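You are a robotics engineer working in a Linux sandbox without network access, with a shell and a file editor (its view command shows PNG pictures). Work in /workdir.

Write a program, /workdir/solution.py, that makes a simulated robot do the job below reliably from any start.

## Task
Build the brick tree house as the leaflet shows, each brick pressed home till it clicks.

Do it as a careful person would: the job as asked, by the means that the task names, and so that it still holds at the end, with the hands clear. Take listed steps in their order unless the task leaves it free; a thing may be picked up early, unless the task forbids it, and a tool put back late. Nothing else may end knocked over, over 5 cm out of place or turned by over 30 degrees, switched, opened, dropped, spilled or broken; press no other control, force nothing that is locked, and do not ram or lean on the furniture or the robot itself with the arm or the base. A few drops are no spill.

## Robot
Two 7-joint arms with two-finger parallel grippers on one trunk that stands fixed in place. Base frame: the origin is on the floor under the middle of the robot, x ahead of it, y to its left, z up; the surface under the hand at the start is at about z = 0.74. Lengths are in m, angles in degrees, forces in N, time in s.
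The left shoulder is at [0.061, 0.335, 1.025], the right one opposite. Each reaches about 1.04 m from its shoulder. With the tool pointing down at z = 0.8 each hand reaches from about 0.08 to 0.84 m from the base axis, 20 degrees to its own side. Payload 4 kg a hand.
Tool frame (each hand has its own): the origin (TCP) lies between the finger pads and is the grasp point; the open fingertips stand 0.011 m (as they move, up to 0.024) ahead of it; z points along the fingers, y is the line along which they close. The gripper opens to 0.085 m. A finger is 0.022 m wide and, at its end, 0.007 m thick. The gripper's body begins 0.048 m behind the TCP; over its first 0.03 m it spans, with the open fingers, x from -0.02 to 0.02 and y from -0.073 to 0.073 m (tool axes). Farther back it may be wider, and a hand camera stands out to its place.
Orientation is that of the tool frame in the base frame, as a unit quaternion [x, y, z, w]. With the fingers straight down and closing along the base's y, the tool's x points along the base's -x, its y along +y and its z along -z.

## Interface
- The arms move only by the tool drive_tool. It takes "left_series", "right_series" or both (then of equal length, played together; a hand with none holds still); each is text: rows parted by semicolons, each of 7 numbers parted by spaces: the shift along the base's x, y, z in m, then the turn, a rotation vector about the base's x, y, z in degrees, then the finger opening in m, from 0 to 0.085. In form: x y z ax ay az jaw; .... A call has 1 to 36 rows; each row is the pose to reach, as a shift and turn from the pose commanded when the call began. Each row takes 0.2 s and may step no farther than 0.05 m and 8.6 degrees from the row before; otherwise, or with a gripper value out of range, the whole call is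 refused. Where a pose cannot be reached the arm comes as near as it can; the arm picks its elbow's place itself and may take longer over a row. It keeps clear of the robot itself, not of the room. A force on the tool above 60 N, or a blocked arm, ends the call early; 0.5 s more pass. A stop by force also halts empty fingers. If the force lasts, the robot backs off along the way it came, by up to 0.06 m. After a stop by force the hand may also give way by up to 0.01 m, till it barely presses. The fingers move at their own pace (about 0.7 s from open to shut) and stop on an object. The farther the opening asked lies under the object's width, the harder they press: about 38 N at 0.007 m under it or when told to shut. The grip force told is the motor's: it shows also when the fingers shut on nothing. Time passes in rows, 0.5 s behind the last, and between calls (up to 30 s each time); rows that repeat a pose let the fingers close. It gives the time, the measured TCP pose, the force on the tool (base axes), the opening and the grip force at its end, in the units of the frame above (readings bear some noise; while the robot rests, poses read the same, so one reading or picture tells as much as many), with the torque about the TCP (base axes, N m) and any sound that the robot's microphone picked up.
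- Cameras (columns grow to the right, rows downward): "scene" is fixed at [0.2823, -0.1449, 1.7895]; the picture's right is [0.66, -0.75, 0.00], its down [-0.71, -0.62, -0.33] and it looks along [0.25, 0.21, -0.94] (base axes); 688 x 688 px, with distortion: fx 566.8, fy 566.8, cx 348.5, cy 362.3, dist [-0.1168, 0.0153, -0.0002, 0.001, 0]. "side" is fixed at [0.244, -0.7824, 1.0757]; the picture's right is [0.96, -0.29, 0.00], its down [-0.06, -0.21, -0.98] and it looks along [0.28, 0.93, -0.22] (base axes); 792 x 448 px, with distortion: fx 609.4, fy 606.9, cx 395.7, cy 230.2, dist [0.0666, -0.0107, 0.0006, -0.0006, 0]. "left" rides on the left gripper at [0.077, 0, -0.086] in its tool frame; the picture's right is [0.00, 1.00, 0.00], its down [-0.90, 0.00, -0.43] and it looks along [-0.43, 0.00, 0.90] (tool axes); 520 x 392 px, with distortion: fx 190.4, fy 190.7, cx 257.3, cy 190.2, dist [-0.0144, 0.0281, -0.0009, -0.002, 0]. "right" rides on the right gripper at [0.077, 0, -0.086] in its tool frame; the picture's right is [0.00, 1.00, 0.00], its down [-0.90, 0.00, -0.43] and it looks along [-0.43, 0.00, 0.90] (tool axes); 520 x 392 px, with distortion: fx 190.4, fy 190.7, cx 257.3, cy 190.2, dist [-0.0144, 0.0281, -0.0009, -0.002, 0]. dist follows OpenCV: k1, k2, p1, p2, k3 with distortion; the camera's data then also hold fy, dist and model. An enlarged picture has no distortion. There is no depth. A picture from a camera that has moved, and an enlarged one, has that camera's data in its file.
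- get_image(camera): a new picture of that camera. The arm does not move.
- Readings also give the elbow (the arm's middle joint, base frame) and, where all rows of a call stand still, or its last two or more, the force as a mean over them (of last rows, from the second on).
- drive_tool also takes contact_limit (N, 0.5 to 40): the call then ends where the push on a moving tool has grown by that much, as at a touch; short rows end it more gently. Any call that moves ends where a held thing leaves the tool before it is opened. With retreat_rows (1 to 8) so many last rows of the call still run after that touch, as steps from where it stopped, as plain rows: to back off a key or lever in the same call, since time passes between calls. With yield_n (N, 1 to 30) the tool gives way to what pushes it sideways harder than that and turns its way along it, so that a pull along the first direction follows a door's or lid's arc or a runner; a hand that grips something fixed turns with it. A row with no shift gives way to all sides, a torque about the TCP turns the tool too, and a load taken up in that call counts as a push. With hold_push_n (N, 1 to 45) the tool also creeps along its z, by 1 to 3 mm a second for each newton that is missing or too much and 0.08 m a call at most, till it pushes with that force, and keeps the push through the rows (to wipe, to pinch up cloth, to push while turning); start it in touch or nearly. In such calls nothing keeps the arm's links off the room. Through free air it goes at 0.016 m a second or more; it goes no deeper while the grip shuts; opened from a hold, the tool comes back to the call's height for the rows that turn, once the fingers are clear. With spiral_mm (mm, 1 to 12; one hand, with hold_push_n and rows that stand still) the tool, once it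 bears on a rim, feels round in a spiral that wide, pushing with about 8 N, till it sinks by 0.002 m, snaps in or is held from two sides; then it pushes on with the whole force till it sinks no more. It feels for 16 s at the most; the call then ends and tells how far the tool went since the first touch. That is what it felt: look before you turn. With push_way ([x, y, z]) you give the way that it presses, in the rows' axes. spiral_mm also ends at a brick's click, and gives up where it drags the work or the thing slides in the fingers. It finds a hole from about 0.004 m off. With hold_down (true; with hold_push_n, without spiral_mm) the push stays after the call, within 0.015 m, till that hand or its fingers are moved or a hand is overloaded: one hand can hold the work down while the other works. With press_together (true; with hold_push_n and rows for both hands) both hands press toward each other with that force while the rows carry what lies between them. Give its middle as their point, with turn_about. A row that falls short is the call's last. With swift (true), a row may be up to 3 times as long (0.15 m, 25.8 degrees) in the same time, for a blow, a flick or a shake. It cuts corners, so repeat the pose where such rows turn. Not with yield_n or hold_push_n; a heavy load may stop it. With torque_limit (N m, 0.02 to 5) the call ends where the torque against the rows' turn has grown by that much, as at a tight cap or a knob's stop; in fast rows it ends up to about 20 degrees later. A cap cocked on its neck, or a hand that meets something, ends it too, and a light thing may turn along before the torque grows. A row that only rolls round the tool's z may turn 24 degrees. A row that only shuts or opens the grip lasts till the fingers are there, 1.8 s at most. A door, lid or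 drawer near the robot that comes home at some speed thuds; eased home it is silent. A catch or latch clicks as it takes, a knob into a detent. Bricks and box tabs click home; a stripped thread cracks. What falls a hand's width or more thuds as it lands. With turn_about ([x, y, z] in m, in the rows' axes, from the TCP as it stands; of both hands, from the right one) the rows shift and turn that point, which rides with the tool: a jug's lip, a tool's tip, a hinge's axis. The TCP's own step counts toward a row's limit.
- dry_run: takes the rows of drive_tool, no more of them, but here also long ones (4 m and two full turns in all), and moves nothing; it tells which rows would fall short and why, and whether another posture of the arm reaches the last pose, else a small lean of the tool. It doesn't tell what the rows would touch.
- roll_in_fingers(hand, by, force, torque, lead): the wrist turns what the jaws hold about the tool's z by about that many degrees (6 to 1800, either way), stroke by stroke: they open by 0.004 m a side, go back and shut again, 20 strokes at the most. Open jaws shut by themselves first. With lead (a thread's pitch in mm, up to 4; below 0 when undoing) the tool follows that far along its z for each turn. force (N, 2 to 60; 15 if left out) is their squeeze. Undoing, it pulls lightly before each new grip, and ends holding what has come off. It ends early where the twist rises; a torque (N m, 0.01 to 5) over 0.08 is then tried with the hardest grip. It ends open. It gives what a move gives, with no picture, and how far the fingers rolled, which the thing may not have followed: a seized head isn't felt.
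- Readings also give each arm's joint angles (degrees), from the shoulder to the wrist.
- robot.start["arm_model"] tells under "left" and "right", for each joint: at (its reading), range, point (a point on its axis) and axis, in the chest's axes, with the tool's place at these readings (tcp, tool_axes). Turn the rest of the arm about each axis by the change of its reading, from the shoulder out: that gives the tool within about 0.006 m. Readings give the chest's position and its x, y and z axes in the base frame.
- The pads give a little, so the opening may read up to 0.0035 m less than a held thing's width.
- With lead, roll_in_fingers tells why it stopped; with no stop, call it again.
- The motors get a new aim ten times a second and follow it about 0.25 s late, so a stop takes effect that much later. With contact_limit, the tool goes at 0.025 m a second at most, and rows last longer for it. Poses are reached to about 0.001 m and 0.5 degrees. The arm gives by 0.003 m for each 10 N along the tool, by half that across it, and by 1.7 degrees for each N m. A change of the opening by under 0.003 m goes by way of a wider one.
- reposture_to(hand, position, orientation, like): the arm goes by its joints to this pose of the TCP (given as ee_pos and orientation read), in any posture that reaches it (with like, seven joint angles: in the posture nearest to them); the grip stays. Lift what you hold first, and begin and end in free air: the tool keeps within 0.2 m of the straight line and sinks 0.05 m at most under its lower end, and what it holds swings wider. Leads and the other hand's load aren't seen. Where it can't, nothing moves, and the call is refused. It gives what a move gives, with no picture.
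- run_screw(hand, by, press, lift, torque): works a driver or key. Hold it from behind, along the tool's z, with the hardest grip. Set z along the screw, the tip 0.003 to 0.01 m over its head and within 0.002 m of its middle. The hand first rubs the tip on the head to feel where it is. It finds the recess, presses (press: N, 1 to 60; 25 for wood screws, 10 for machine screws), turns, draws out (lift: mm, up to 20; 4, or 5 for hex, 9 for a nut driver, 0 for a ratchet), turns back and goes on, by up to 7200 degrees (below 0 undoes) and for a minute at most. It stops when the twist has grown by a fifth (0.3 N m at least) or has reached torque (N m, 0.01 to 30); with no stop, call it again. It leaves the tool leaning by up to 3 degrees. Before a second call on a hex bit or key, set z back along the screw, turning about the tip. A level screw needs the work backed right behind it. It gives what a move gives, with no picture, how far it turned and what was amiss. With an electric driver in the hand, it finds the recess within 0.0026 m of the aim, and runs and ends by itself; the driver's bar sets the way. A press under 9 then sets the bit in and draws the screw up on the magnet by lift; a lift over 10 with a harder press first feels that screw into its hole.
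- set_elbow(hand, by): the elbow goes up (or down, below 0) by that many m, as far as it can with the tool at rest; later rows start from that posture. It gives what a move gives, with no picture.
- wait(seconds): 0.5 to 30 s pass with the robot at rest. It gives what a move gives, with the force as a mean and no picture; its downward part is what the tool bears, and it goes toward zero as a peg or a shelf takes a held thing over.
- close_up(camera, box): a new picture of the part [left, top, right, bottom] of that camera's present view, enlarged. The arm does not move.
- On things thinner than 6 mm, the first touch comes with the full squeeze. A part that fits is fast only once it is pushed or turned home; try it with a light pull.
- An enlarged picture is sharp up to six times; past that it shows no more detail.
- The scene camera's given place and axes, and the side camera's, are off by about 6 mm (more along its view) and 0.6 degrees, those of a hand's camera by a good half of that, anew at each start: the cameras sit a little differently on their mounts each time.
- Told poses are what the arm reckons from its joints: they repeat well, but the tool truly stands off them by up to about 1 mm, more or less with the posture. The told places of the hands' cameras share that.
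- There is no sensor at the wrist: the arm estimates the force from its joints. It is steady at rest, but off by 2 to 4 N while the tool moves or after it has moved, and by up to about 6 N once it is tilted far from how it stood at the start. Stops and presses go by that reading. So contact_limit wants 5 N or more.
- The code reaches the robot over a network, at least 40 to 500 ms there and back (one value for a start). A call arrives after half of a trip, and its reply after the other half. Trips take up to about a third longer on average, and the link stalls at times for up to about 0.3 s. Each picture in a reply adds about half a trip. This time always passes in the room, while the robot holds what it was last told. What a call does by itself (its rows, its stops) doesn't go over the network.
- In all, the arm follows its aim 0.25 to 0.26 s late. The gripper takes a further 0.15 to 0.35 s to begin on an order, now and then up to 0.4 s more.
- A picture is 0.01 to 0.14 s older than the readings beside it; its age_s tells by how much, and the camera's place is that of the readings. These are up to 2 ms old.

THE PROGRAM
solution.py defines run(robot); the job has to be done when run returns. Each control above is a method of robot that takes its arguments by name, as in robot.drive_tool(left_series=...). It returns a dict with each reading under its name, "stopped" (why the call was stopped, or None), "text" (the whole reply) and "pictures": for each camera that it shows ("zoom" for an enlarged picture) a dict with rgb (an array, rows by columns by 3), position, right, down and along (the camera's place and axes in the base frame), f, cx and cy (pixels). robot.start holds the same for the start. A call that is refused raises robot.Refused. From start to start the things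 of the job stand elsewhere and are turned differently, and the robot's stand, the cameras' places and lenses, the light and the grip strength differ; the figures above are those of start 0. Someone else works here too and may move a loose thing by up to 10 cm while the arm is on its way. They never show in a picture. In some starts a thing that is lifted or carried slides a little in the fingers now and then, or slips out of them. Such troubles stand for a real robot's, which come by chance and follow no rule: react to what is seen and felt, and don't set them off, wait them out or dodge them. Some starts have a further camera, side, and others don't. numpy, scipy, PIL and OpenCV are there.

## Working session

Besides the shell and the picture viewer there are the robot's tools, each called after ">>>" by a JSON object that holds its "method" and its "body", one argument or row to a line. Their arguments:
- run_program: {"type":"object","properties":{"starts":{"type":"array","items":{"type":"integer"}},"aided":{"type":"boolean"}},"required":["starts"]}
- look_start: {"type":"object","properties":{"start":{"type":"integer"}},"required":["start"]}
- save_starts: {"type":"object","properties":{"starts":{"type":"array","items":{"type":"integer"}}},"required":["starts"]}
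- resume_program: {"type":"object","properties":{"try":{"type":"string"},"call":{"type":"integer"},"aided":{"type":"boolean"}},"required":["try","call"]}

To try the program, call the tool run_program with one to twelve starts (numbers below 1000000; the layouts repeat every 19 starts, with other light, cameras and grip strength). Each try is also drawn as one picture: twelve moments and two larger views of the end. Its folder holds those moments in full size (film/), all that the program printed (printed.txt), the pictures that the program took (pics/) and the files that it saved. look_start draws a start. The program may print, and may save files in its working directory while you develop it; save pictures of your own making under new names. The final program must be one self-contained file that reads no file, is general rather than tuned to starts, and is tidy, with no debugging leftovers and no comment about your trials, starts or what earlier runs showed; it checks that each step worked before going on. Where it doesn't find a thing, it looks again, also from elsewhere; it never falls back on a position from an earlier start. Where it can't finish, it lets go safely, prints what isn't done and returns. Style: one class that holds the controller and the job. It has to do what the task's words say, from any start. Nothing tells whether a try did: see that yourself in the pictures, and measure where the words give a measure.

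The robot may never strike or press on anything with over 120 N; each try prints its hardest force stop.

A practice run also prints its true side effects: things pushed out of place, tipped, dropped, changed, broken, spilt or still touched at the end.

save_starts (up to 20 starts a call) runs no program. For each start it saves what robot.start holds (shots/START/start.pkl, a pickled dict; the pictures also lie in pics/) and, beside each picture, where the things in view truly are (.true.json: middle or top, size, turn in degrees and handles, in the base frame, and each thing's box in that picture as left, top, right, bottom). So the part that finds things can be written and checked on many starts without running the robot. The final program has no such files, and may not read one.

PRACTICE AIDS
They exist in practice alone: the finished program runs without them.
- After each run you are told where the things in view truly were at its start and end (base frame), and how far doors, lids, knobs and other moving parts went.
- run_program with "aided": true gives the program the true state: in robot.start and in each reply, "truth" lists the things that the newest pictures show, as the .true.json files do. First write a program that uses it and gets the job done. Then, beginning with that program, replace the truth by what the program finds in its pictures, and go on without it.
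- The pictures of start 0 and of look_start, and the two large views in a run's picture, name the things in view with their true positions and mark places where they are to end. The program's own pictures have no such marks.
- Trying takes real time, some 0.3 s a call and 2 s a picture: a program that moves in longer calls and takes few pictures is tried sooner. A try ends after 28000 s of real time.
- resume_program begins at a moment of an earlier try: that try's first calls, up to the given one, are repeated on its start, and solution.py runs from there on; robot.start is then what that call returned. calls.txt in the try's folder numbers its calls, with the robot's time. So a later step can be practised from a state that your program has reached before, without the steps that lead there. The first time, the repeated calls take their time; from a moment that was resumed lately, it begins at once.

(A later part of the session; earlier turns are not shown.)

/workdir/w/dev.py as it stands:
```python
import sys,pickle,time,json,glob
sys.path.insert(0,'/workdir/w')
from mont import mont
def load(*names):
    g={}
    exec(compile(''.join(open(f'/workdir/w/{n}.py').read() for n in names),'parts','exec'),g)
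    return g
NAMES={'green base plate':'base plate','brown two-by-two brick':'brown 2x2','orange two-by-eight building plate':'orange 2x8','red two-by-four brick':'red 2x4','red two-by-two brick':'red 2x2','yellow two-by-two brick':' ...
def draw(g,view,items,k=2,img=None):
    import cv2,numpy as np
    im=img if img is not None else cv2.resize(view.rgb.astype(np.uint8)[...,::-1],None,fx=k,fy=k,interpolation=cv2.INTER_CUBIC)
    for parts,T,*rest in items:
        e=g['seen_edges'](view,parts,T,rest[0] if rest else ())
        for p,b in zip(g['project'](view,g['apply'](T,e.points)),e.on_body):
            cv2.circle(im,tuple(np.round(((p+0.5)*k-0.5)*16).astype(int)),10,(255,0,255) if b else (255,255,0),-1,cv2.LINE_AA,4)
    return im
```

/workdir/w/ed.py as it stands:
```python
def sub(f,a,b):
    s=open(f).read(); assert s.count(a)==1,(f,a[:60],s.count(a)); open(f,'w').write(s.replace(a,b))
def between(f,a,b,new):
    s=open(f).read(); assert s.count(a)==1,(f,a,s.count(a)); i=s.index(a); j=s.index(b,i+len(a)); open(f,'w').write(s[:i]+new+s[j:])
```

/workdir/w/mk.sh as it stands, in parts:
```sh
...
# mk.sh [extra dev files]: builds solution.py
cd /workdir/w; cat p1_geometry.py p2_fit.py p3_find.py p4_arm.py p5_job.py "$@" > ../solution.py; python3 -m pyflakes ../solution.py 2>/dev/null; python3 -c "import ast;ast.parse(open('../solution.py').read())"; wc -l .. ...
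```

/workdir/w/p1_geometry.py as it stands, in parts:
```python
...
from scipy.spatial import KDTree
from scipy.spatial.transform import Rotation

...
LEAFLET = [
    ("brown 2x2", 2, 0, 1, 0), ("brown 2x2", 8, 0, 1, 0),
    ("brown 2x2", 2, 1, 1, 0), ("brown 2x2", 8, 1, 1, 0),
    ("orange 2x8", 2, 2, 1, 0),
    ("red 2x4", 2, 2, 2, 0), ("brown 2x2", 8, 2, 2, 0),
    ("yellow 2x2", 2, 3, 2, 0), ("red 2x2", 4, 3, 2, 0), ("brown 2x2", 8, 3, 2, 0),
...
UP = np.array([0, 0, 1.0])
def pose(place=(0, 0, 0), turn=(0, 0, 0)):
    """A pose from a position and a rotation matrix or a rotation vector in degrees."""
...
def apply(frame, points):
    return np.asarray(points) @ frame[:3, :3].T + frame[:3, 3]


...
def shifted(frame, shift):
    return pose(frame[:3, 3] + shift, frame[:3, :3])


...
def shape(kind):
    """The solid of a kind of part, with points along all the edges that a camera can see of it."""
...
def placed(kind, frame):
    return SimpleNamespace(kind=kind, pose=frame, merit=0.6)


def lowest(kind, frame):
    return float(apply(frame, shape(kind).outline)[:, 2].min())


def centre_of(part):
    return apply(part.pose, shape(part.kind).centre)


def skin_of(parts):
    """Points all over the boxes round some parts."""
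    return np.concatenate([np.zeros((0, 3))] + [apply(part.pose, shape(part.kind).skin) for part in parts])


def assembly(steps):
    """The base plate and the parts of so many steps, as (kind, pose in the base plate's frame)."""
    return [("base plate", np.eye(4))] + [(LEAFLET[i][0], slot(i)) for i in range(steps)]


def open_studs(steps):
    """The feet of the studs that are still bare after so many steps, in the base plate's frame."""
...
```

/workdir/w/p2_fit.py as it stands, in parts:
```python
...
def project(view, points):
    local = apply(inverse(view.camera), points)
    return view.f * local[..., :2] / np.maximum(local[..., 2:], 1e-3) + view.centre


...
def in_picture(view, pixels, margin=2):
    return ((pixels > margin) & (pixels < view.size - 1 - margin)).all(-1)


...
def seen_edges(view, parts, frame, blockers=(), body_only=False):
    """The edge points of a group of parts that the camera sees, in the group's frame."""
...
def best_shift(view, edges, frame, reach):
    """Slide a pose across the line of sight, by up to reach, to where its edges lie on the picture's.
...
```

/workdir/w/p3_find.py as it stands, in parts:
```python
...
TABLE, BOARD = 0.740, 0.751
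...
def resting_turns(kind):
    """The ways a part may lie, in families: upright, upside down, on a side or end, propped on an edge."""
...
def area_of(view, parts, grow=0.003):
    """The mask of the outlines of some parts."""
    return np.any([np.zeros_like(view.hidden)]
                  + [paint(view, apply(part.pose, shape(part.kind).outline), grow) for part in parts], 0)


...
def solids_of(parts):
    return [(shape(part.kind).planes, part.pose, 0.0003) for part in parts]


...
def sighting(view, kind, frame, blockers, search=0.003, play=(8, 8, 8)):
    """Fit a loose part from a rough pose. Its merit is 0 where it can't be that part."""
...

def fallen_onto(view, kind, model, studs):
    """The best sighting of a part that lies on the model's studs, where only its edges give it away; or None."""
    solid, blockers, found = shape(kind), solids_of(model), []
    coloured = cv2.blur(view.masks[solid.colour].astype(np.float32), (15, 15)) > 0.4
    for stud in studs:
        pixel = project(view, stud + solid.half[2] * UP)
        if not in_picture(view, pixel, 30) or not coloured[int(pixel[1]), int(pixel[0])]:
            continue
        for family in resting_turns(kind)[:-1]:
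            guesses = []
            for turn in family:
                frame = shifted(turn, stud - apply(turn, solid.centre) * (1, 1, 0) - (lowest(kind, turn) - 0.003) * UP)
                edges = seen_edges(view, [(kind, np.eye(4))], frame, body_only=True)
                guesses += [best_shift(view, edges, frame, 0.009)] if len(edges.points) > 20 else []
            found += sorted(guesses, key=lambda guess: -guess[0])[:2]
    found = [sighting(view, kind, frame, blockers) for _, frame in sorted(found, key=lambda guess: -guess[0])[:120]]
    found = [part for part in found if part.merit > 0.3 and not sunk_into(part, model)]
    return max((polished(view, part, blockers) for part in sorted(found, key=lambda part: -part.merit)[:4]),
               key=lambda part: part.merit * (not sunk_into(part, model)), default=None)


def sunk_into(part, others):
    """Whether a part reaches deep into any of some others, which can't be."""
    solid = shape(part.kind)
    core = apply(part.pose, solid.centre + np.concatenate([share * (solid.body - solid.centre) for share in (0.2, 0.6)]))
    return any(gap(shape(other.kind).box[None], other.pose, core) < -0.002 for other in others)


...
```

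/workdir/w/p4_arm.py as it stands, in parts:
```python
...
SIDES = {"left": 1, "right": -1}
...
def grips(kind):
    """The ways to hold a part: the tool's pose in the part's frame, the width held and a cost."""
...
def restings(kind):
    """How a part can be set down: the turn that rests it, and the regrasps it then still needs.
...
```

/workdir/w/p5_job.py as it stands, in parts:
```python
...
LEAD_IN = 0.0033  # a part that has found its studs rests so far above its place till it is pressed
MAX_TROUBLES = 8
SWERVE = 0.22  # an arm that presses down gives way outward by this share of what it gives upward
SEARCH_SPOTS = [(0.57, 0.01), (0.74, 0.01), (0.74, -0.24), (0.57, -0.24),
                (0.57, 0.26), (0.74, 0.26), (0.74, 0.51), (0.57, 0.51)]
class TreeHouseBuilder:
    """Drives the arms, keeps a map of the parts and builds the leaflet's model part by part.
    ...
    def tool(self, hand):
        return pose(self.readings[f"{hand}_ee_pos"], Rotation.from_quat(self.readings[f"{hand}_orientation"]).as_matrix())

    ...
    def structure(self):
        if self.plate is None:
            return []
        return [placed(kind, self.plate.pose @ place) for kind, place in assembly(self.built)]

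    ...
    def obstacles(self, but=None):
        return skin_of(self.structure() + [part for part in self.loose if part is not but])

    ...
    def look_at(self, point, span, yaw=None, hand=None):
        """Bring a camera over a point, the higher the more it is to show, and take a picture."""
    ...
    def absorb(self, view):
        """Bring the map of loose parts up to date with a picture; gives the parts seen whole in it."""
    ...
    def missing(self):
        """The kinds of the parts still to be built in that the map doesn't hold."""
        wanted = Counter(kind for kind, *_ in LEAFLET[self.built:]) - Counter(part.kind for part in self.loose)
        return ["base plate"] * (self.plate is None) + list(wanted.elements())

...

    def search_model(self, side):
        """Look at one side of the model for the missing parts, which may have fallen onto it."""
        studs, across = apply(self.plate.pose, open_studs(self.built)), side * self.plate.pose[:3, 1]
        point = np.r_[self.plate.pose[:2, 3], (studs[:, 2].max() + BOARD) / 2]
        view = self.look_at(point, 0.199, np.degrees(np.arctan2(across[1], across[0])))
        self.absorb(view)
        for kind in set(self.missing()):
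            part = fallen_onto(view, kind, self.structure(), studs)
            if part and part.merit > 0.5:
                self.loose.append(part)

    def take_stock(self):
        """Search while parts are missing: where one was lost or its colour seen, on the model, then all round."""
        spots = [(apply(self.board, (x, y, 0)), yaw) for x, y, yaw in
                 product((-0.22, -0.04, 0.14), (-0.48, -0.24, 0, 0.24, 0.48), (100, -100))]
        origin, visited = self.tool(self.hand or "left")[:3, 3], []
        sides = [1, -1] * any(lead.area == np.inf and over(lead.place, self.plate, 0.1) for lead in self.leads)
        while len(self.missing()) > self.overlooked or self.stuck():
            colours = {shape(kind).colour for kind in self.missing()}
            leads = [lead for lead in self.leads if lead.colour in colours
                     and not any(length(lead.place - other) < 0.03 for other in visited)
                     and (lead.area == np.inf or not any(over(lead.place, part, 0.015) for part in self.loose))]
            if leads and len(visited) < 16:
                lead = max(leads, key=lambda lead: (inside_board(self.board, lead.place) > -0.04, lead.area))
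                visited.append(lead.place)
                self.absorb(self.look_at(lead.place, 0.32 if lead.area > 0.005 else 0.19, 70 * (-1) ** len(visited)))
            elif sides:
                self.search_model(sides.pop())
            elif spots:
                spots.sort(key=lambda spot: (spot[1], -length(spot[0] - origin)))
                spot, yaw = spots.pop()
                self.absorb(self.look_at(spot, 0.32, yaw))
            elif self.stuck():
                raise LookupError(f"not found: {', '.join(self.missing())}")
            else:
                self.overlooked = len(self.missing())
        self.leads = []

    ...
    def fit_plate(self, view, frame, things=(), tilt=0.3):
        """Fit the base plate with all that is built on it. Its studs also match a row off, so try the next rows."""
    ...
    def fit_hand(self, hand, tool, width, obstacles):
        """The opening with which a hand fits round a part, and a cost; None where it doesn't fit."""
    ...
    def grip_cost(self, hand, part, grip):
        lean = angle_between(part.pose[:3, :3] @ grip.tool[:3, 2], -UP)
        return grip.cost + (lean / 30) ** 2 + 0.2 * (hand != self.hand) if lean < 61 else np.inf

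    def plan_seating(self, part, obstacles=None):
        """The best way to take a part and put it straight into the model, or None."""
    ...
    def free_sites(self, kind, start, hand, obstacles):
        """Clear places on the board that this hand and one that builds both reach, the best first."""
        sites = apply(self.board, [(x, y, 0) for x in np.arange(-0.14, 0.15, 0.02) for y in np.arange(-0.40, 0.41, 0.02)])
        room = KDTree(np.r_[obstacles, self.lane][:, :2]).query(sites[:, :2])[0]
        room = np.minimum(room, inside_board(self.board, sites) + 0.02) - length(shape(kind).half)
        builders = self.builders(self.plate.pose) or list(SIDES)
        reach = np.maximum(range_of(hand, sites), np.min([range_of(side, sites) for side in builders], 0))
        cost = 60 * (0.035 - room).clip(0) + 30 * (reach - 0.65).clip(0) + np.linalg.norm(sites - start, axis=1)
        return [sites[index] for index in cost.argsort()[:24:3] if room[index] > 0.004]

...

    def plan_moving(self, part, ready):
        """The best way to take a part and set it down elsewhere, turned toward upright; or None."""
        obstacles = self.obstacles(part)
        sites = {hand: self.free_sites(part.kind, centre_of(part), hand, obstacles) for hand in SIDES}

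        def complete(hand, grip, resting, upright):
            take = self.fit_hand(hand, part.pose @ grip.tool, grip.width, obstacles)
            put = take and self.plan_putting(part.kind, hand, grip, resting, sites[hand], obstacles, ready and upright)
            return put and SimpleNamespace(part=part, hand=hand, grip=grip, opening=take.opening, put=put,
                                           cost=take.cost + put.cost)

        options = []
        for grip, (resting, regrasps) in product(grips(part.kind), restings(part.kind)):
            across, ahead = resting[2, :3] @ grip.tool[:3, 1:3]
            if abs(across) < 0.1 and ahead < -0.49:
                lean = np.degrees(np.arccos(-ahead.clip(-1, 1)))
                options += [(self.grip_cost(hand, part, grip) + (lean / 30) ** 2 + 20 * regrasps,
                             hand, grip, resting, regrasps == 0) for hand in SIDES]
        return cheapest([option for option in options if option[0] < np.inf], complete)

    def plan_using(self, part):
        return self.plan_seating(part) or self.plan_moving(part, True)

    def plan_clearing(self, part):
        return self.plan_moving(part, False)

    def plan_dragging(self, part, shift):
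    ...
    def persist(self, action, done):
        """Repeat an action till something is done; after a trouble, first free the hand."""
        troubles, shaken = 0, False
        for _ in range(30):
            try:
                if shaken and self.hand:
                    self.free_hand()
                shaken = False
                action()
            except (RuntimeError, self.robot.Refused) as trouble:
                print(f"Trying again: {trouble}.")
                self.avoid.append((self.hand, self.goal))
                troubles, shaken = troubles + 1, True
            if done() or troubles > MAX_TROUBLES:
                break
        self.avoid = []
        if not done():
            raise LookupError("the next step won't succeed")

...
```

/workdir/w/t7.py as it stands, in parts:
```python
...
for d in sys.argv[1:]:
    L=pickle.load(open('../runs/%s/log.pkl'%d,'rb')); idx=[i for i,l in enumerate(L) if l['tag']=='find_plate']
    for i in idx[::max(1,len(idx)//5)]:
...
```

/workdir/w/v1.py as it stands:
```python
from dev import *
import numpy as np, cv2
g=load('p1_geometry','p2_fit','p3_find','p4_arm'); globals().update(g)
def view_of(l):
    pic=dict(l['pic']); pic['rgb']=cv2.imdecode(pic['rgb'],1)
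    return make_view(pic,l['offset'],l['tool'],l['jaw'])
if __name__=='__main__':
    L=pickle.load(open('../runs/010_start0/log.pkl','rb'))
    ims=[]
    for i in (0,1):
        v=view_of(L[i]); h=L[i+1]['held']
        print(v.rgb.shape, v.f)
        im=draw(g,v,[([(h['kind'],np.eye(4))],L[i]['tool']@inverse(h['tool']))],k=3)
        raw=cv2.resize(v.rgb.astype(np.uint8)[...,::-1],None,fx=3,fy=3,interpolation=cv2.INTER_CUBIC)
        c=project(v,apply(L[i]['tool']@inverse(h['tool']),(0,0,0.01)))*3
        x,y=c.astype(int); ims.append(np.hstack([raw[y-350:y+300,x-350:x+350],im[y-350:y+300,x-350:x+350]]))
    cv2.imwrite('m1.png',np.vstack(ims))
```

View /workdir/w/m1.png

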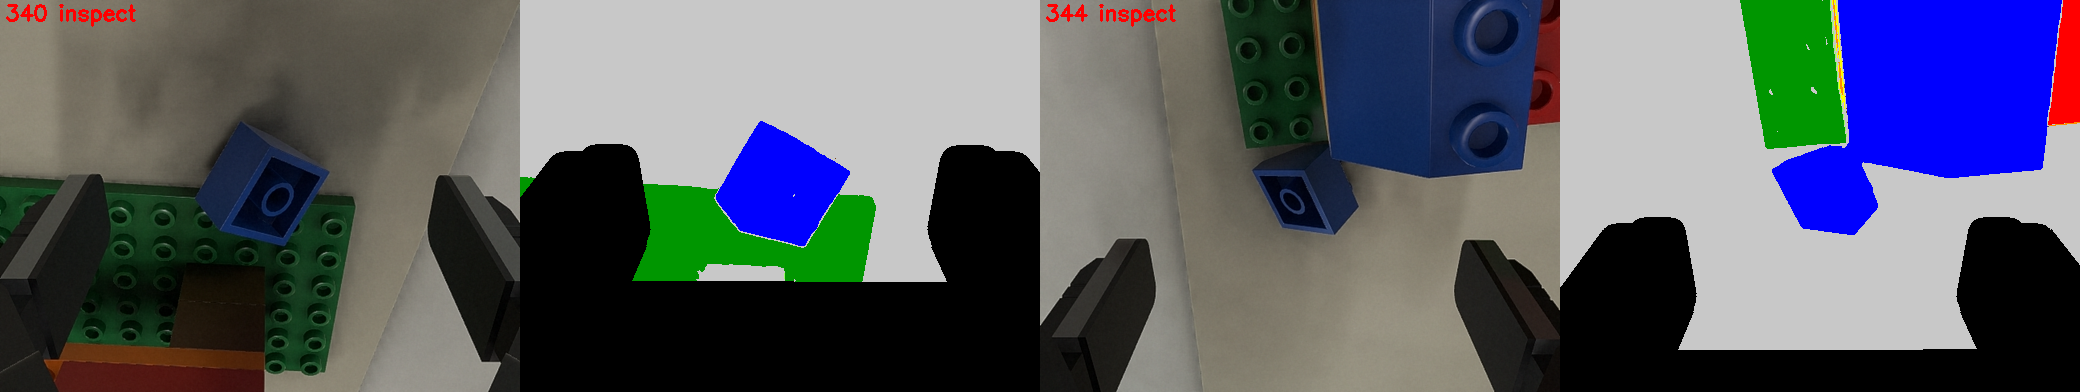

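```bash
cd /workdir/w; cat m3.py; cat > t9.py <<'E'
from v1 import *
g=load('p1_geometry','p2_fit','p3_find','p4_arm','p5_job'); globals().update(g)
np.set_printoptions(precision=2,suppress=True)
class Rob:
    def __init__(s,n): s.start=pickle.load(open(f'/workdir/shots/{n}/start.pkl','rb'))
L=pickle.load(open('../runs/020_start46/log.pkl','rb'))
for i in (341,344,360,len(L)-1):
    l=L[i]; b=TreeHouseBuilder(Rob(0)); b.board=l['board']; b.built=l['built']; b.hand=l['hand']; b.plate=placed('base plate',l['plate']); b.loose=[placed(*x) for x in l['loose']]
    p=[x for x in b.loose if x.kind=='blue slope'][0]; ob=b.obstacles(p)
    print(i,centre_of(p),p.pose[2,:3],lowest(p.kind,p.pose))
    ok=[(h,gr) for gr in grips(p.kind) for h in SIDES if b.grip_cost(h,p,gr)<np.inf and b.fit_hand(h,p.pose@gr.tool,gr.width,ob)]
    print(' takes',len(ok),sorted({(tuple(np.round(gr.tool[:3,1]).astype(int).tolist()),round(np.degrees(np.arctan2(gr.tool[0,2],gr.tool[2,2])))) for h,gr in ok}))
    t=time.time(); pl=b.plan_using(p); print(' plan',pl and (pl.cost,pl.put.pose[2,:3]),time.time()-t)
E
timeout 500 python3 t9.py
```

```text
from mock import *
rng=np.random.default_rng(int(sys.argv[1]))
TIPS={'side':(90,0,0),'side2':(-90,0,0),'end':(0,-90,0),'over':(0,180,0)}
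for k,step in (('orange 2x8',4),('blue slope',10)):
  for name,tip in TIPS.items():
    if k=='brown 2x2' and name in('side2','end') or k!='blue slope' and name=='side2': continue
    if k=='orange 2x8' and name!='over': continue
    for rep in range(4):
        m=M(Rob(3)); m.note=[]; m.rows=0; m.plate=placed('base plate',pose((0.6,0.1,BOARD),(0,0,90))); m.board=pose((0.661,0.198,BOARD)); m.hand='left'; m.built=step; m.overlooked=99
        if k=='blue slope' and name=='over': tip=(0,142,0)
        x,y=rng.uniform(0.5,0.8),rng.choice([rng.uniform(-0.22,-0.06),rng.uniform(0.26,0.6)])
        R=pose(turn=(0,0,rng.uniform(0,360)))@pose(turn=tip); F=shifted(R,np.array((x,y,0))-apply(R,shape(k).centre)); F=shifted(F,(BOARD-lowest(k,F))*UP)
        m.loose=[placed(k,F)]; t=time.time()
        try:
            for _ in range(6):
                m.advance()
                if m.built>step: break
        except Exception as e: m.note.append(repr(e))
        print(k,name,'%.2f %.2f'%(x,y),'OK' if m.built>step else 'FAIL','%.0fs'%(time.time()-t),' '.join(m.note).replace(k+' ',''),flush=True)
341 [0.55 0.12 0.76] [-0.43  0.3  -0.85] 0.751
 takes 49 [((0, -1, 0), 37), ((0, -1, 0), 45), ((0, -1, 0), 53), ((0, -1, 0), 60), ((0, 1, 0), 37), ((0, 1, 0), 45), ((0, 1, 0), 52), ((0, 1, 0), 60)]
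 plan None 0.5392653942108154
344 [0.54 0.11 0.76] [-0.64 -0.   -0.77] 0.751
 takes 0 []
 plan None 0.8107485771179199
360 [0.55 0.1  0.76] [-0.63  0.01 -0.78] 0.751
 takes 93 [((0, -1, 0), -8), ((0, -1, 0), 0), ((0, -1, 0), 8), ((0, -1, 0), 15), ((0, -1, 0), 23), ((0, -1, 0), 30), ((0, -1, 0), 37), ((0, -1, 0), 45), ((0, 1, 0), -8), ((0, 1, 0), 0), ((0, 1, 0), 7), ((0, 1, 0), 15), ((0, 1, 0), 23), ((0, 1, 0), 30), ((0, 1, 0), 37)]
 plan None 0.774348258972168
393 [0.56 0.07 0.76] [-0.65  0.   -0.76] 0.751
 takes 113 [((0, -1, 0), -15), ((0, -1, 0), -8), ((0, -1, 0), 0), ((0, -1, 0), 8), ((0, -1, 0), 15), ((0, -1, 0), 23), ((0, -1, 0), 30), ((0, -1, 0), 37), ((0, -1, 0), 45), ((0, 1, 0), -8), ((0, 1, 0), 0), ((0, 1, 0), 7), ((0, 1, 0), 15), ((0, 1, 0), 23), ((0, 1, 0), 30), ((0, 1, 0), 37), ((0, 1, 0), 45), ((0, 1, 0), 52)]
 plan None 0.6477854251861572
```

```bash
cd /workdir/w; python3 - <<'E'
from ed import *
between('p3_find.py','def fallen_onto(','def sunk_into','''def fallen_onto(view, kind, plate, steps):
    """The best sighting of a part on the model's studs, where only edges other than the model's give it away."""
    solid, model = shape(kind), [placed(other, plate @ place) for other, place in assembly(steps)]
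    blockers, guesses = solids_of(model), []
    coloured = cv2.blur(view.masks[solid.colour].astype(np.float32), (15, 15)) > 0.4
    known = seen_edges(view, assembly(steps), plate, body_only=True)
    known = KDTree(project(view, apply(plate, np.concatenate(
        [known.points + along * known.tangents for along in (-0.0007, 0, 0.0007)]))))

    def novelty(edges, frame):
        return float(np.mean(known.query(project(view, apply(frame, edges.points)))[0] > 2.5))

    for stud, family in product(apply(plate, open_studs(steps)), resting_turns(kind)[:-1]):
        pixel, ranked = project(view, stud + solid.half[2] * UP), []
        for turn in family * bool(in_picture(view, pixel, 30) and coloured[int(pixel[1]), int(pixel[0])]):
            frame = shifted(turn, stud - apply(turn, solid.centre) * (1, 1, 0) - (lowest(kind, turn) - 0.003) * UP)
            edges = seen_edges(view, [(kind, np.eye(4))], frame, body_only=True)
            if len(edges.points) > 20:
                value, frame = best_shift(view, edges, frame, 0.009)
                ranked.append((value * min(novelty(edges, frame), 0.8), frame))
        guesses += sorted(ranked, key=lambda guess: -guess[0])[:2]
    found = [sighting(view, kind, frame, blockers) for _, frame in sorted(guesses, key=lambda guess: -guess[0])[:100]]
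    found = [part for part in found if part.merit > 0.3 and part.seen > 0.8 and not sunk_into(part, model)
             and novelty(seen_edges(view, [(kind, np.eye(4))], part.pose, body_only=True), part.pose) > 0.6]
    return max(found, key=lambda part: part.merit, default=None)


''')
between('p5_job.py','    def search_model(','    def take_stock','''    def search_model(self, side):
        """Look at one side of the model for the missing parts, which may have fallen onto it."""
        across, top = side * self.plate.pose[:3, 1], skin_of(self.structure())[:, 2].max()
        view = self.look_at((*self.plate.pose[:2, 3], (top + BOARD) / 2), 0.199,
                            np.degrees(np.arctan2(across[1], across[0])))
        self.absorb(view)
        for kind in set(self.missing()):
            part = fallen_onto(view, kind, self.fit_plate(view, self.plate.pose).pose, self.built)
            if part and part.merit > 0.5:
                self.loose.append(part)

''')
sub('p5_job.py','''        room = KDTree(np.r_[obstacles, self.lane][:, :2]).query(sites[:, :2])[0]
''','''        things = np.r_[obstacles, self.lane][::3]
        room = (cdist(sites[:, :2], things[:, :2]) - 0.8 * (things[:, 2] - BOARD - 0.03).clip(0)).min(1)
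''')
sub('p1_geometry.py','from scipy.spatial.transform','from scipy.spatial.distance import cdist\nfrom scipy.spatial.transform')
sub('p5_job.py','''    def plan_moving(self, part, ready):
        """The best way to take a part and set it down elsewhere, turned toward upright; or None."""''','''    def plan_moving(self, part, ready, ways=None):
        """The best way to take a part and set it down elsewhere, turned toward upright; or None."""''')
sub('p5_job.py','product(grips(part.kind), restings(part.kind)):','product(grips(part.kind), ways or restings(part.kind)):')
sub('p5_job.py','''        return self.plan_seating(part) or self.plan_moving(part, True)

    def plan_clearing(self, part):
        return self.plan_moving(part, False)
''','''        return self.plan_seating(part) or self.plan_moving(part, True) or self.plan_freeing(part)

    def plan_clearing(self, part):
        return self.plan_moving(part, False) or self.plan_freeing(part)

    def plan_freeing(self, part):
        """A way to carry a part that can't be turned over where it lies into the open, just as it lies."""
        return self.plan_moving(part, False, [(pose(turn=part.pose[:3, :3]), 1)]) if part.pose[2, 2] < 0.9 else None
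''')
sub('p5_job.py','MAX_TROUBLES = 8\n','MAX_TROUBLES = 8\nPATIENCE = 3000  # s after which the job is given up\n')
sub('p5_job.py','if done() or troubles > MAX_TROUBLES:','if done() or troubles > MAX_TROUBLES or self.readings["clock"] > PATIENCE:')
sub('p5_job.py','raise LookupError("the next step won\'t succeed")','raise LookupError("the next step doesn\'t succeed")')
E
timeout 200 python3 t9.py | grep plan
cat > t10.py <<'E'
# fallen_onto on logged search_model pictures
from v1 import *
g=load('p1_geometry','p2_fit','p3_find','p4_arm','p5_job'); globals().update(g)
np.set_printoptions(precision=0,suppress=True)
class Rob:
    def __init__(s,n): s.start=pickle.load(open(f'/workdir/shots/{n}/start.pkl','rb'))
ims=[]
for d in sys.argv[1:]:
    L=pickle.load(open('../runs/%s/log.pkl'%d,'rb')); n={}
    for i,l in enumerate(L):
        if l['tag']!='search_model': continue
        n[l['built']]=n.get(l['built'],0)+1
        if n[l['built']]>3: continue
        b=TreeHouseBuilder(Rob(0)); b.built=l['built']; b.plate=placed('base plate',l['plate']); b.loose=[placed(*x) for x in l['loose']]
        v=view_of(l); v.model=area_of(v,b.structure()); k=LEAFLET[b.built][0]; t=time.time()
        p=fallen_onto(v,k,b.fit_plate(v,b.plate.pose).pose,b.built)
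        print(d,i,b.built,k,p and (centre_of(p)*1000,round(p.merit,2),round(p.seen,2),round(p.pose[2,2],2)),'%.0fs'%(time.time()-t),flush=True)
        im=draw(g,v,[([(k,np.eye(4))],p.pose)] if p else [],k=1); cv2.putText(im,'%s %d'%(d[-2:],i),(5,20),0,0.7,(0,0,255),2); ims.append(im)
while len(ims)%4: ims.append(ims[0]*0)
cv2.imwrite('m%d.png'%len(sys.argv),np.vstack([np.hstack(ims[i:i+4]) for i in range(0,len(ims),4)]))
E
timeout 500 python3 t10.py 020_start39 020_start46 > a.txt & timeout 500 python3 t10.py 020_start40 > b.txt; wait; cat a.txt b.txt
```

```text
 plan None 0.4744875431060791
 plan None 1.8666441440582275
 plan (np.float64(21.75446862470133), array([-0.63,  0.01, -0.78])) 2.254399538040161
 plan (np.float64(20.820050350137755), array([-0.65,  0.  , -0.76])) 1.6707484722137451
020_start39 49 5 red 2x4 (array([560., 244., 816.]), np.float64(0.8), 1.0, np.float64(1.0)) 40s
020_start39 68 7 yellow 2x2 (array([532., 248., 835.]), np.float64(0.8), 0.88, np.float64(1.0)) 7s
020_start39 85 9 brown 2x2 (array([635., 249., 835.]), np.float64(0.75), 1.0, np.float64(1.0)) 11s
020_start39 95 9 brown 2x2 (array([635., 250., 835.]), np.float64(0.77), 1.0, np.float64(1.0)) 10s
020_start39 104 9 brown 2x2 (array([634., 252., 835.]), np.float64(0.77), 1.0, np.float64(1.0)) 9s
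020_start46 48 5 red 2x4 (array([606., 153., 817.]), np.float64(0.78), 1.0, np.float64(1.0)) 40s
020_start46 70 7 yellow 2x2 (array([556., 176., 836.]), np.float64(0.8), 0.88, np.float64(1.0)) 6s
020_start46 86 9 brown 2x2 (array([662., 185., 835.]), np.float64(0.68), 1.0, np.float64(1.0)) 10s
020_start46 94 9 brown 2x2 (array([662., 185., 835.]), np.float64(0.68), 1.0, np.float64(1.0)) 10s
020_start46 105 9 brown 2x2 (array([662., 185., 835.]), np.float64(0.68), 1.0, np.float64(1.0)) 11s
020_start40 36 3 brown 2x2 (array([603., 101., 779.]), np.float64(0.38), 1.0, np.float64(0.1)) 12s
020_start40 37 3 brown 2x2 (array([533., 133., 807.]), np.float64(0.33), 1.0, np.float64(0.99)) 11s
020_start40 54 5 red 2x4 (array([564., 119., 816.]), np.float64(0.78), 1.0, np.float64(1.0)) 44s
020_start40 63 6 brown 2x2 (array([619., 127., 815.]), np.float64(0.75), 1.0, np.float64(1.0)) 9s
020_start40 70 6 brown 2x2 (array([619., 128., 816.]), np.float64(0.74), 1.0, np.float64(1.0)) 9s
020_start40 77 6 brown 2x2 (array([619., 128., 816.]), np.float64(0.75), 1.0, np.float64(1.0)) 9s
```

```bash
cd /workdir/w; ls -la; cat mk.sh; wc -l p*.py; cat trace.py; cat sum.sh
```

```text
total 13216
drwxr-xr-x 3 agent agent    4096 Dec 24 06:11 .
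drwxr-xr-x 7 agent agent    4096 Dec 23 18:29 ..
-rw-r--r-- 1 agent agent     986 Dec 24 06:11 a.txt
-rw-r--r-- 1 agent agent     590 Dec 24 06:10 b.txt
drwxr-xr-x 2 agent agent    4096 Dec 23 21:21 bak
-rw-r--r-- 1 agent agent    2942 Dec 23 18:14 base.py
-rw-r--r-- 1 agent agent    2873 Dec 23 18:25 collect.py
-rw-r--r-- 1 agent agent    1130 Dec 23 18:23 dev.py
-rw-r--r-- 1 agent agent     744 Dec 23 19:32 e1.py
-rw-r--r-- 1 agent agent    1077 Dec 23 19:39 e2.py
-rw-r--r-- 1 agent agent     883 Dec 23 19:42 e3.py
-rw-r--r-- 1 agent agent    1519 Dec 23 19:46 e4.py
-rw-r--r-- 1 agent agent     918 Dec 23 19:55 e5.py
-rw-r--r-- 1 agent agent    1107 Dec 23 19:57 e6.py
-rw-r--r-- 1 agent agent     197 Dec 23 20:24 e7.py
-rw-r--r-- 1 agent agent    1569 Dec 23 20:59 e8.py
-rw-r--r-- 1 agent agent     939 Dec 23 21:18 e9.py
-rw-r--r-- 1 agent agent     641 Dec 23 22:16 e_drop.py
-rw-r--r-- 1 agent agent     273 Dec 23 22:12 ed.py
-rw-r--r-- 1 agent agent    1945 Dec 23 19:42 ex.py
-rw-r--r-- 1 agent agent    1310 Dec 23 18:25 exp3.py
-rw-r--r-- 1 agent agent 6732786 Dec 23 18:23 geo.pkl
-rw-r--r-- 1 agent agent    1398 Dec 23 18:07 leaf.py
-rw-r--r-- 1 agent agent     966 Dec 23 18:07 leaf2.py
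-rw-r--r-- 1 agent agent 1925709 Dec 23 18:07 leaflet.png
-rw-r--r-- 1 agent agent  534852 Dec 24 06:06 m1.png
-rw-r--r-- 1 agent agent 1457873 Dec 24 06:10 m2.png
-rw-r--r-- 1 agent agent     677 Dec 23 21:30 m2.py
-rw-r--r-- 1 agent agent 2534101 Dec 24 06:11 m3.png
-rw-r--r-- 1 agent agent    1236 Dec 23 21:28 m3.py
-rwxr-xr-x 1 agent agent     291 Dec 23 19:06 mk.sh
-rw-r--r-- 1 agent agent    1131 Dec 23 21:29 mk1.txt
-rw-r--r-- 1 agent agent    1498 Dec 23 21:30 mk2.txt
-rw-r--r-- 1 agent agent    3419 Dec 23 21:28 mock.py
-rw-r--r-- 1 agent agent     642 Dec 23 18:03 mont.py
-rw-r--r-- 1 agent agent     582 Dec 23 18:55 o1.txt
-rw-r--r-- 1 agent agent    1079 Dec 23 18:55 o2.txt
-rw-r--r-- 1 agent agent    9282 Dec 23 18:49 old_p2.py
-rw-r--r-- 1 agent agent    9246 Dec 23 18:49 old_p3.py
-rw-r--r-- 1 agent agent    1917 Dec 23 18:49 old_p4.py
-rw-r--r-- 1 agent agent    9520 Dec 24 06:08 p1_geometry.py
-rw-r--r-- 1 agent agent   10139 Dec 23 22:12 p2_fit.py
-rw-r--r-- 1 agent agent   15638 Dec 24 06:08 p3_find.py
-rw-r--r-- 1 agent agent    7643 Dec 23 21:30 p4_arm.py
-rw-r--r-- 1 agent agent   46664 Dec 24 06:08 p5_job.py
-rwxr-xr-x 1 agent agent     847 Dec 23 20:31 sum.sh
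-rw-r--r-- 1 agent agent    1478 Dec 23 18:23 t1.py
-rw-r--r-- 1 agent agent    1258 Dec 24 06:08 t10.py
-rw-r--r-- 1 agent agent    1137 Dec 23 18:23 t2.py
-rw-r--r-- 1 agent agent     396 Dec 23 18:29 t3.py
-rw-r--r-- 1 agent agent    1527 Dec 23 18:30 t4.py
-rw-r--r-- 1 agent agent    2113 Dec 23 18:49 t5.py
-rw-r--r-- 1 agent agent     746 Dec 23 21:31 t6.py
-rw-r--r-- 1 agent agent    1497 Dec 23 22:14 t7.py
-rw-r--r-- 1 agent agent    1045 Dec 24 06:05 t8.py
-rw-r--r-- 1 agent agent    1042 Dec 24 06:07 t9.py
-rw-r--r-- 1 agent agent    6455 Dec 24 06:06 trace.py
-rw-r--r-- 1 agent agent     847 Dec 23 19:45 v1.py
-rw-r--r-- 1 agent agent     603 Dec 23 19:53 v2.py
-rw-r--r-- 1 agent agent     949 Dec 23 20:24 v3.py
-rw-r--r-- 1 agent agent     692 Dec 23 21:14 v4.py
-rw-r--r-- 1 agent agent    1479 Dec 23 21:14 v5.py
-rw-r--r-- 1 agent agent    1606 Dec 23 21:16 v6.py
-rw-r--r-- 1 agent agent    1081 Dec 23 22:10 v7.py
#!/bin/bash
# mk.sh [extra dev files]: builds solution.py
cd /workdir/w; cat p1_geometry.py p2_fit.py p3_find.py p4_arm.py p5_job.py "$@" > ../solution.py; python3 -m pyflakes ../solution.py 2>/dev/null; python3 -c "import ast;ast.parse(open('../solution.py').read())"; wc -l ../solution.py
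  237 p1_geometry.py
  185 p2_fit.py
  293 p3_find.py
  170 p4_arm.py
  844 p5_job.py
 1729 total


# ======== development only
import pickle, time, os
np.set_printoptions(precision=1, suppress=True, linewidth=200)
LOG = []; T0 = time.time(); B = TreeHouseBuilder; CALLS = [0]; TRUTH = {}
VERBOSE = open('trace.txt', 'w')
def say(s, *a):
    print('%5.0f c%-4d' % (s.readings['clock'], CALLS[0]), *a, file=VERBOSE, flush=True)
def mm(v): return np.asarray(v) * 1000
def brief(p):
    if p is None: return 'None'
    return '%s@%s tilt%.0f yaw%.0f m%.2f' % (p.kind, np.round(mm(centre_of(p))).astype(int), angle_between(p.pose[:3, 2], UP), np.degrees(np.arctan2(p.pose[1, 0], p.pose[0, 0])), getattr(p, 'merit', 0))
def wrap(name, before=None, after=None):
    f = getattr(B, name)
    def g(s, *a, **k):
        c = before(s, *a, **k) if before else None
        t = time.process_time()
        try: r = f(s, *a, **k)
        except Exception as e:
            if not getattr(e, 'said', 0): say(s, '!!', name, repr(e)); e.said = 1
            raise
        if after: after(s, r, c, *a, **k)
        return r
    setattr(B, name, g)
class Spy:
    def __init__(s, r): s.r = r; s.start = r.start; s.Refused = r.Refused; s.last = None
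    def __getattr__(s, n):
        def call(**k):
            CALLS[0] += 1; s.last = getattr(s.r, n)(**k); return s.last
        return call
def snap(s): return dict(board=s.board, plate=s.plate and s.plate.pose.copy(), built=s.built, loose=[(p.kind, p.pose.copy()) for p in s.loose], held=s.held and dict(vars(s.held)), offsets=dict(s.offset))
def _pic(s, r, c, point, span):
    rep = s.robot.last; pic = dict(rep['pictures']['zoom']); pic['rgb'] = cv2.imencode('.png', pic['rgb'])[1]
    LOG.append(dict(hand=s.hand, pic=pic, tool=s.tool(s.hand), jaw=round(s.readings[s.hand + '_grip_width'], 3), offset=s.offset[s.hand], truth=rep.get('truth'), call=CALLS[0], tag=STACK[-1] if STACK else '', **snap(s)))
    say(s, '  pic', len(LOG) - 1, LOG[-1]['tag'], s.hand, np.round(mm(point)), round(span, 2))
wrap('picture', after=_pic)
STACK = []
def tagged(name):
    f = getattr(B, name)
    def g(s, *a, **k):
        STACK.append(name)
        try: return f(s, *a, **k)
        finally: STACK.pop()
    setattr(B, name, g)
for n in ('survey', 'take_stock', 'inspect', 'calibrate', 'find_plate', 'search_model', 'align', 'engage', 'proud', 'tamp', 'press', 'take', 'set_down', 'drag', 'release'): tagged(n)
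def _drive(s, r, c, path, **k):
    R = s.readings; h = s.hand; e = s.tool(h); tag = STACK[-1] if STACK else ''
    extra = [l for l in R['text'].split('\n') if 'reach' in l or 'heard' in l or 'felt' in l]
    d, a = apart(e, path[-1]); s.peak = max(getattr(s, 'peak', 0), R[h + '_force'][2])
    if tag in ('press', 'engage', 'drag', 'tamp') or r or extra or d > 0.002 or a > 1:
        say(s, '   drive', tag, h, 'to', mm(path[-1][:3, 3]), 'err', mm((e - path[-1])[:3, 3]), '%.1fdeg' % a, 'F', R[h + '_force'], 'T', R[h + '_wrist_torque'], 'w', R[h + '_grip_width'], 'J', np.round(R[h + '_joint angles']).astype(int).tolist() if a > 3 else '', (r or '')[:110], [x[:120] for x in extra if 'stopped' not in x])
wrap('drive', after=_drive)
wrap('free_hand', before=lambda s: say(s, '  FREE', s.held and s.held.kind, s.readings[s.hand + '_grip_width'], mm(s.tool(s.hand)[:3, 3]), s.readings['stopped'], s.readings.get('heard')))
wrap('absorb', after=lambda s, r, c, v: say(s, '   fresh:', '; '.join(brief(p) for p in r), '| missing', len(s.missing())))
wrap('survey', after=lambda s, r, c: say(s, 'board', mm(s.board[:3, 3]), turn_of(s.board), 'plate', brief(s.plate), 'missing', s.missing()))
wrap('calibrate', after=lambda s, r, c, h: say(s, 'offset', h, mm(s.offset[h])))
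wrap('find_plate', after=lambda s, r, c: say(s, 'plate', brief(s.plate)))
wrap('fit_plate', after=lambda s, r, c, v, fr, *a, **k: say(s, '   plate fit %.2f rim %.2f n %d' % (r.score, r.rim, r.count), 'moved', mm((r.pose - fr)[:3, 3]), turn_of(r.pose @ inverse(fr))))
wrap('fit_held', before=lambda s, v: s.held.tool.copy(), after=lambda s, r, c, v: say(s, '   held scores ' + ' '.join('%.2f' % f.score for f in FITS[-6:]), 'moved(tool axes)', mm(apply(inverse(s.held.tool), shape(r.kind).centre) - apply(inverse(c), shape(r.kind).centre)), turn_of(inverse(s.held.tool) @ c)))
wrap('take', before=lambda s, p: say(s, 'TAKE', brief(p.part), p.hand, 'lean %.0f' % angle_between((p.part.pose @ p.grip.tool)[:3, 2], -UP), 'gripcost %.1f cost %.1f open %.3f' % (p.grip.cost, p.cost, p.opening), 'PUT ' + brief(placed(p.part.kind, p.put.pose)) if p.put else 'SEAT %d' % s.built))
wrap('drag', before=lambda s, p, sh: say(s, 'DRAG', brief(p), mm(sh)))
wrap('press', before=lambda s, seat: (setattr(s, 'peak', 0), setattr(s, 'c0', s.clicks), say(s, '  press seat', mm(seat[:3, 3]))), after=lambda s, r, c, seat: say(s, '  PRESSED', s.built, 'sunk %.1f' % mm(r), 'F %.0f' % s.peak, 'grip', s.readings[s.hand + '_gripper_force'], 'clicked' if s.clicks > s.c0 else '!! NO CLICK'))
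def _gauge(s, r, c):
    if r:
        st = apply(s.plate.pose, studs_under(s.built)); g = (apply(inverse(r.way), st) - st).mean(0) * (1, 1, 0); t = s.tool(s.hand)
        say(s, '   GAUGE', STACK[-1] if STACK else '', s.built, 'off(tool xy) %.2f %.2f' % tuple(mm(g @ t[:3, :2])), 'beside %.2f above %.2f %.2f' % (mm(r.beside), mm(r.above.min()), mm(r.above.max())), 'turn', turn_of(inverse(r.way)) @ t[:3, :3])
    else: say(s, '   !! GAUGE none')
wrap('gauge', after=_gauge)
wrap('proud', after=lambda s, r, c: say(s, '  PROUD', s.built, '!! None' if r is None else '%.2f' % mm(r), 'scores', ['%.2f' % f.score for f in FITS[-2:]], 'clicks', s.clicks, 'real %.0f cpu %.0f' % (time.time() - T0, time.process_time())))
wrap('unwind', before=lambda s: say(s, '  !! UNWIND', s.robot.last['text'][:200], s.readings[s.hand + '_joint angles']))
wrap('tamp', before=lambda s: say(s, '  !! TAMP'))
FITS = []; _fit = fit
def fit(*a, **k):
    FITS[:] = FITS[-7:] + [_fit(*a, **k)]; return FITS[-1]
def run(robot):
    b = B(Spy(robot))
    import threading, faulthandler
    faulthandler.dump_traceback_later(LIMIT, exit=True, file=VERBOSE)
    try: b.run()
    finally:
        pickle.dump(LOG, open('log.pkl', 'wb')); print('real %.0f cpu %.0f sim %.0f pics %d calls %d' % (time.time() - T0, time.process_time(), b.readings['clock'], len(LOG), CALLS[0]))
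MAX_TROUBLES = 4; LIMIT = 3000
_fo = fallen_onto
def fallen_onto(*a):
    t = time.process_time(); r = _fo(*a); print('        FALLEN', a[1], brief(r), '%.0fs' % (time.process_time() - t), file=VERBOSE, flush=True); return r
#!/bin/bash
# sum.sh RUN: notable events of all starts of a run
for d in /workdir/runs/$1_start*; do echo "== $(basename $d)"; grep -h '!!\|DRAG\|PUT\|stopped in\|felt' $d/trace.txt | sed 's/ T \[[^]]*\]//; s/gripcost//; s/RuntimeError//' | cut -c1-${2:-170}; 
python3 - $d <<'P'
import re,sys
t=open(sys.argv[1]+'/trace.txt').read()
print('   engage tries',''.join(str(len(re.findall(r'GAUGE engage %d '%i,t))) for i in range(15)),'F',' '.join(re.findall(r'PRESSED \d+ sunk \S+ F (\d+)',t)),'grip',set(re.findall(r'grip (\d+)\.\d',t)))
f=[(float(a),float(b)) for a,b in re.findall(r'plate fit (\S+) rim (\S+)',t)]; h=[max(map(float,x.split())) for x in re.findall(r'held scores ([\d. ]+) moved',t)]
if f and h: print('   min plate',sorted(min(x) for x in f)[:4],'min held',sorted(h)[:3],'proud',' '.join(re.findall(r'PROUD \d+ (\S+)',t)))
P
done
```

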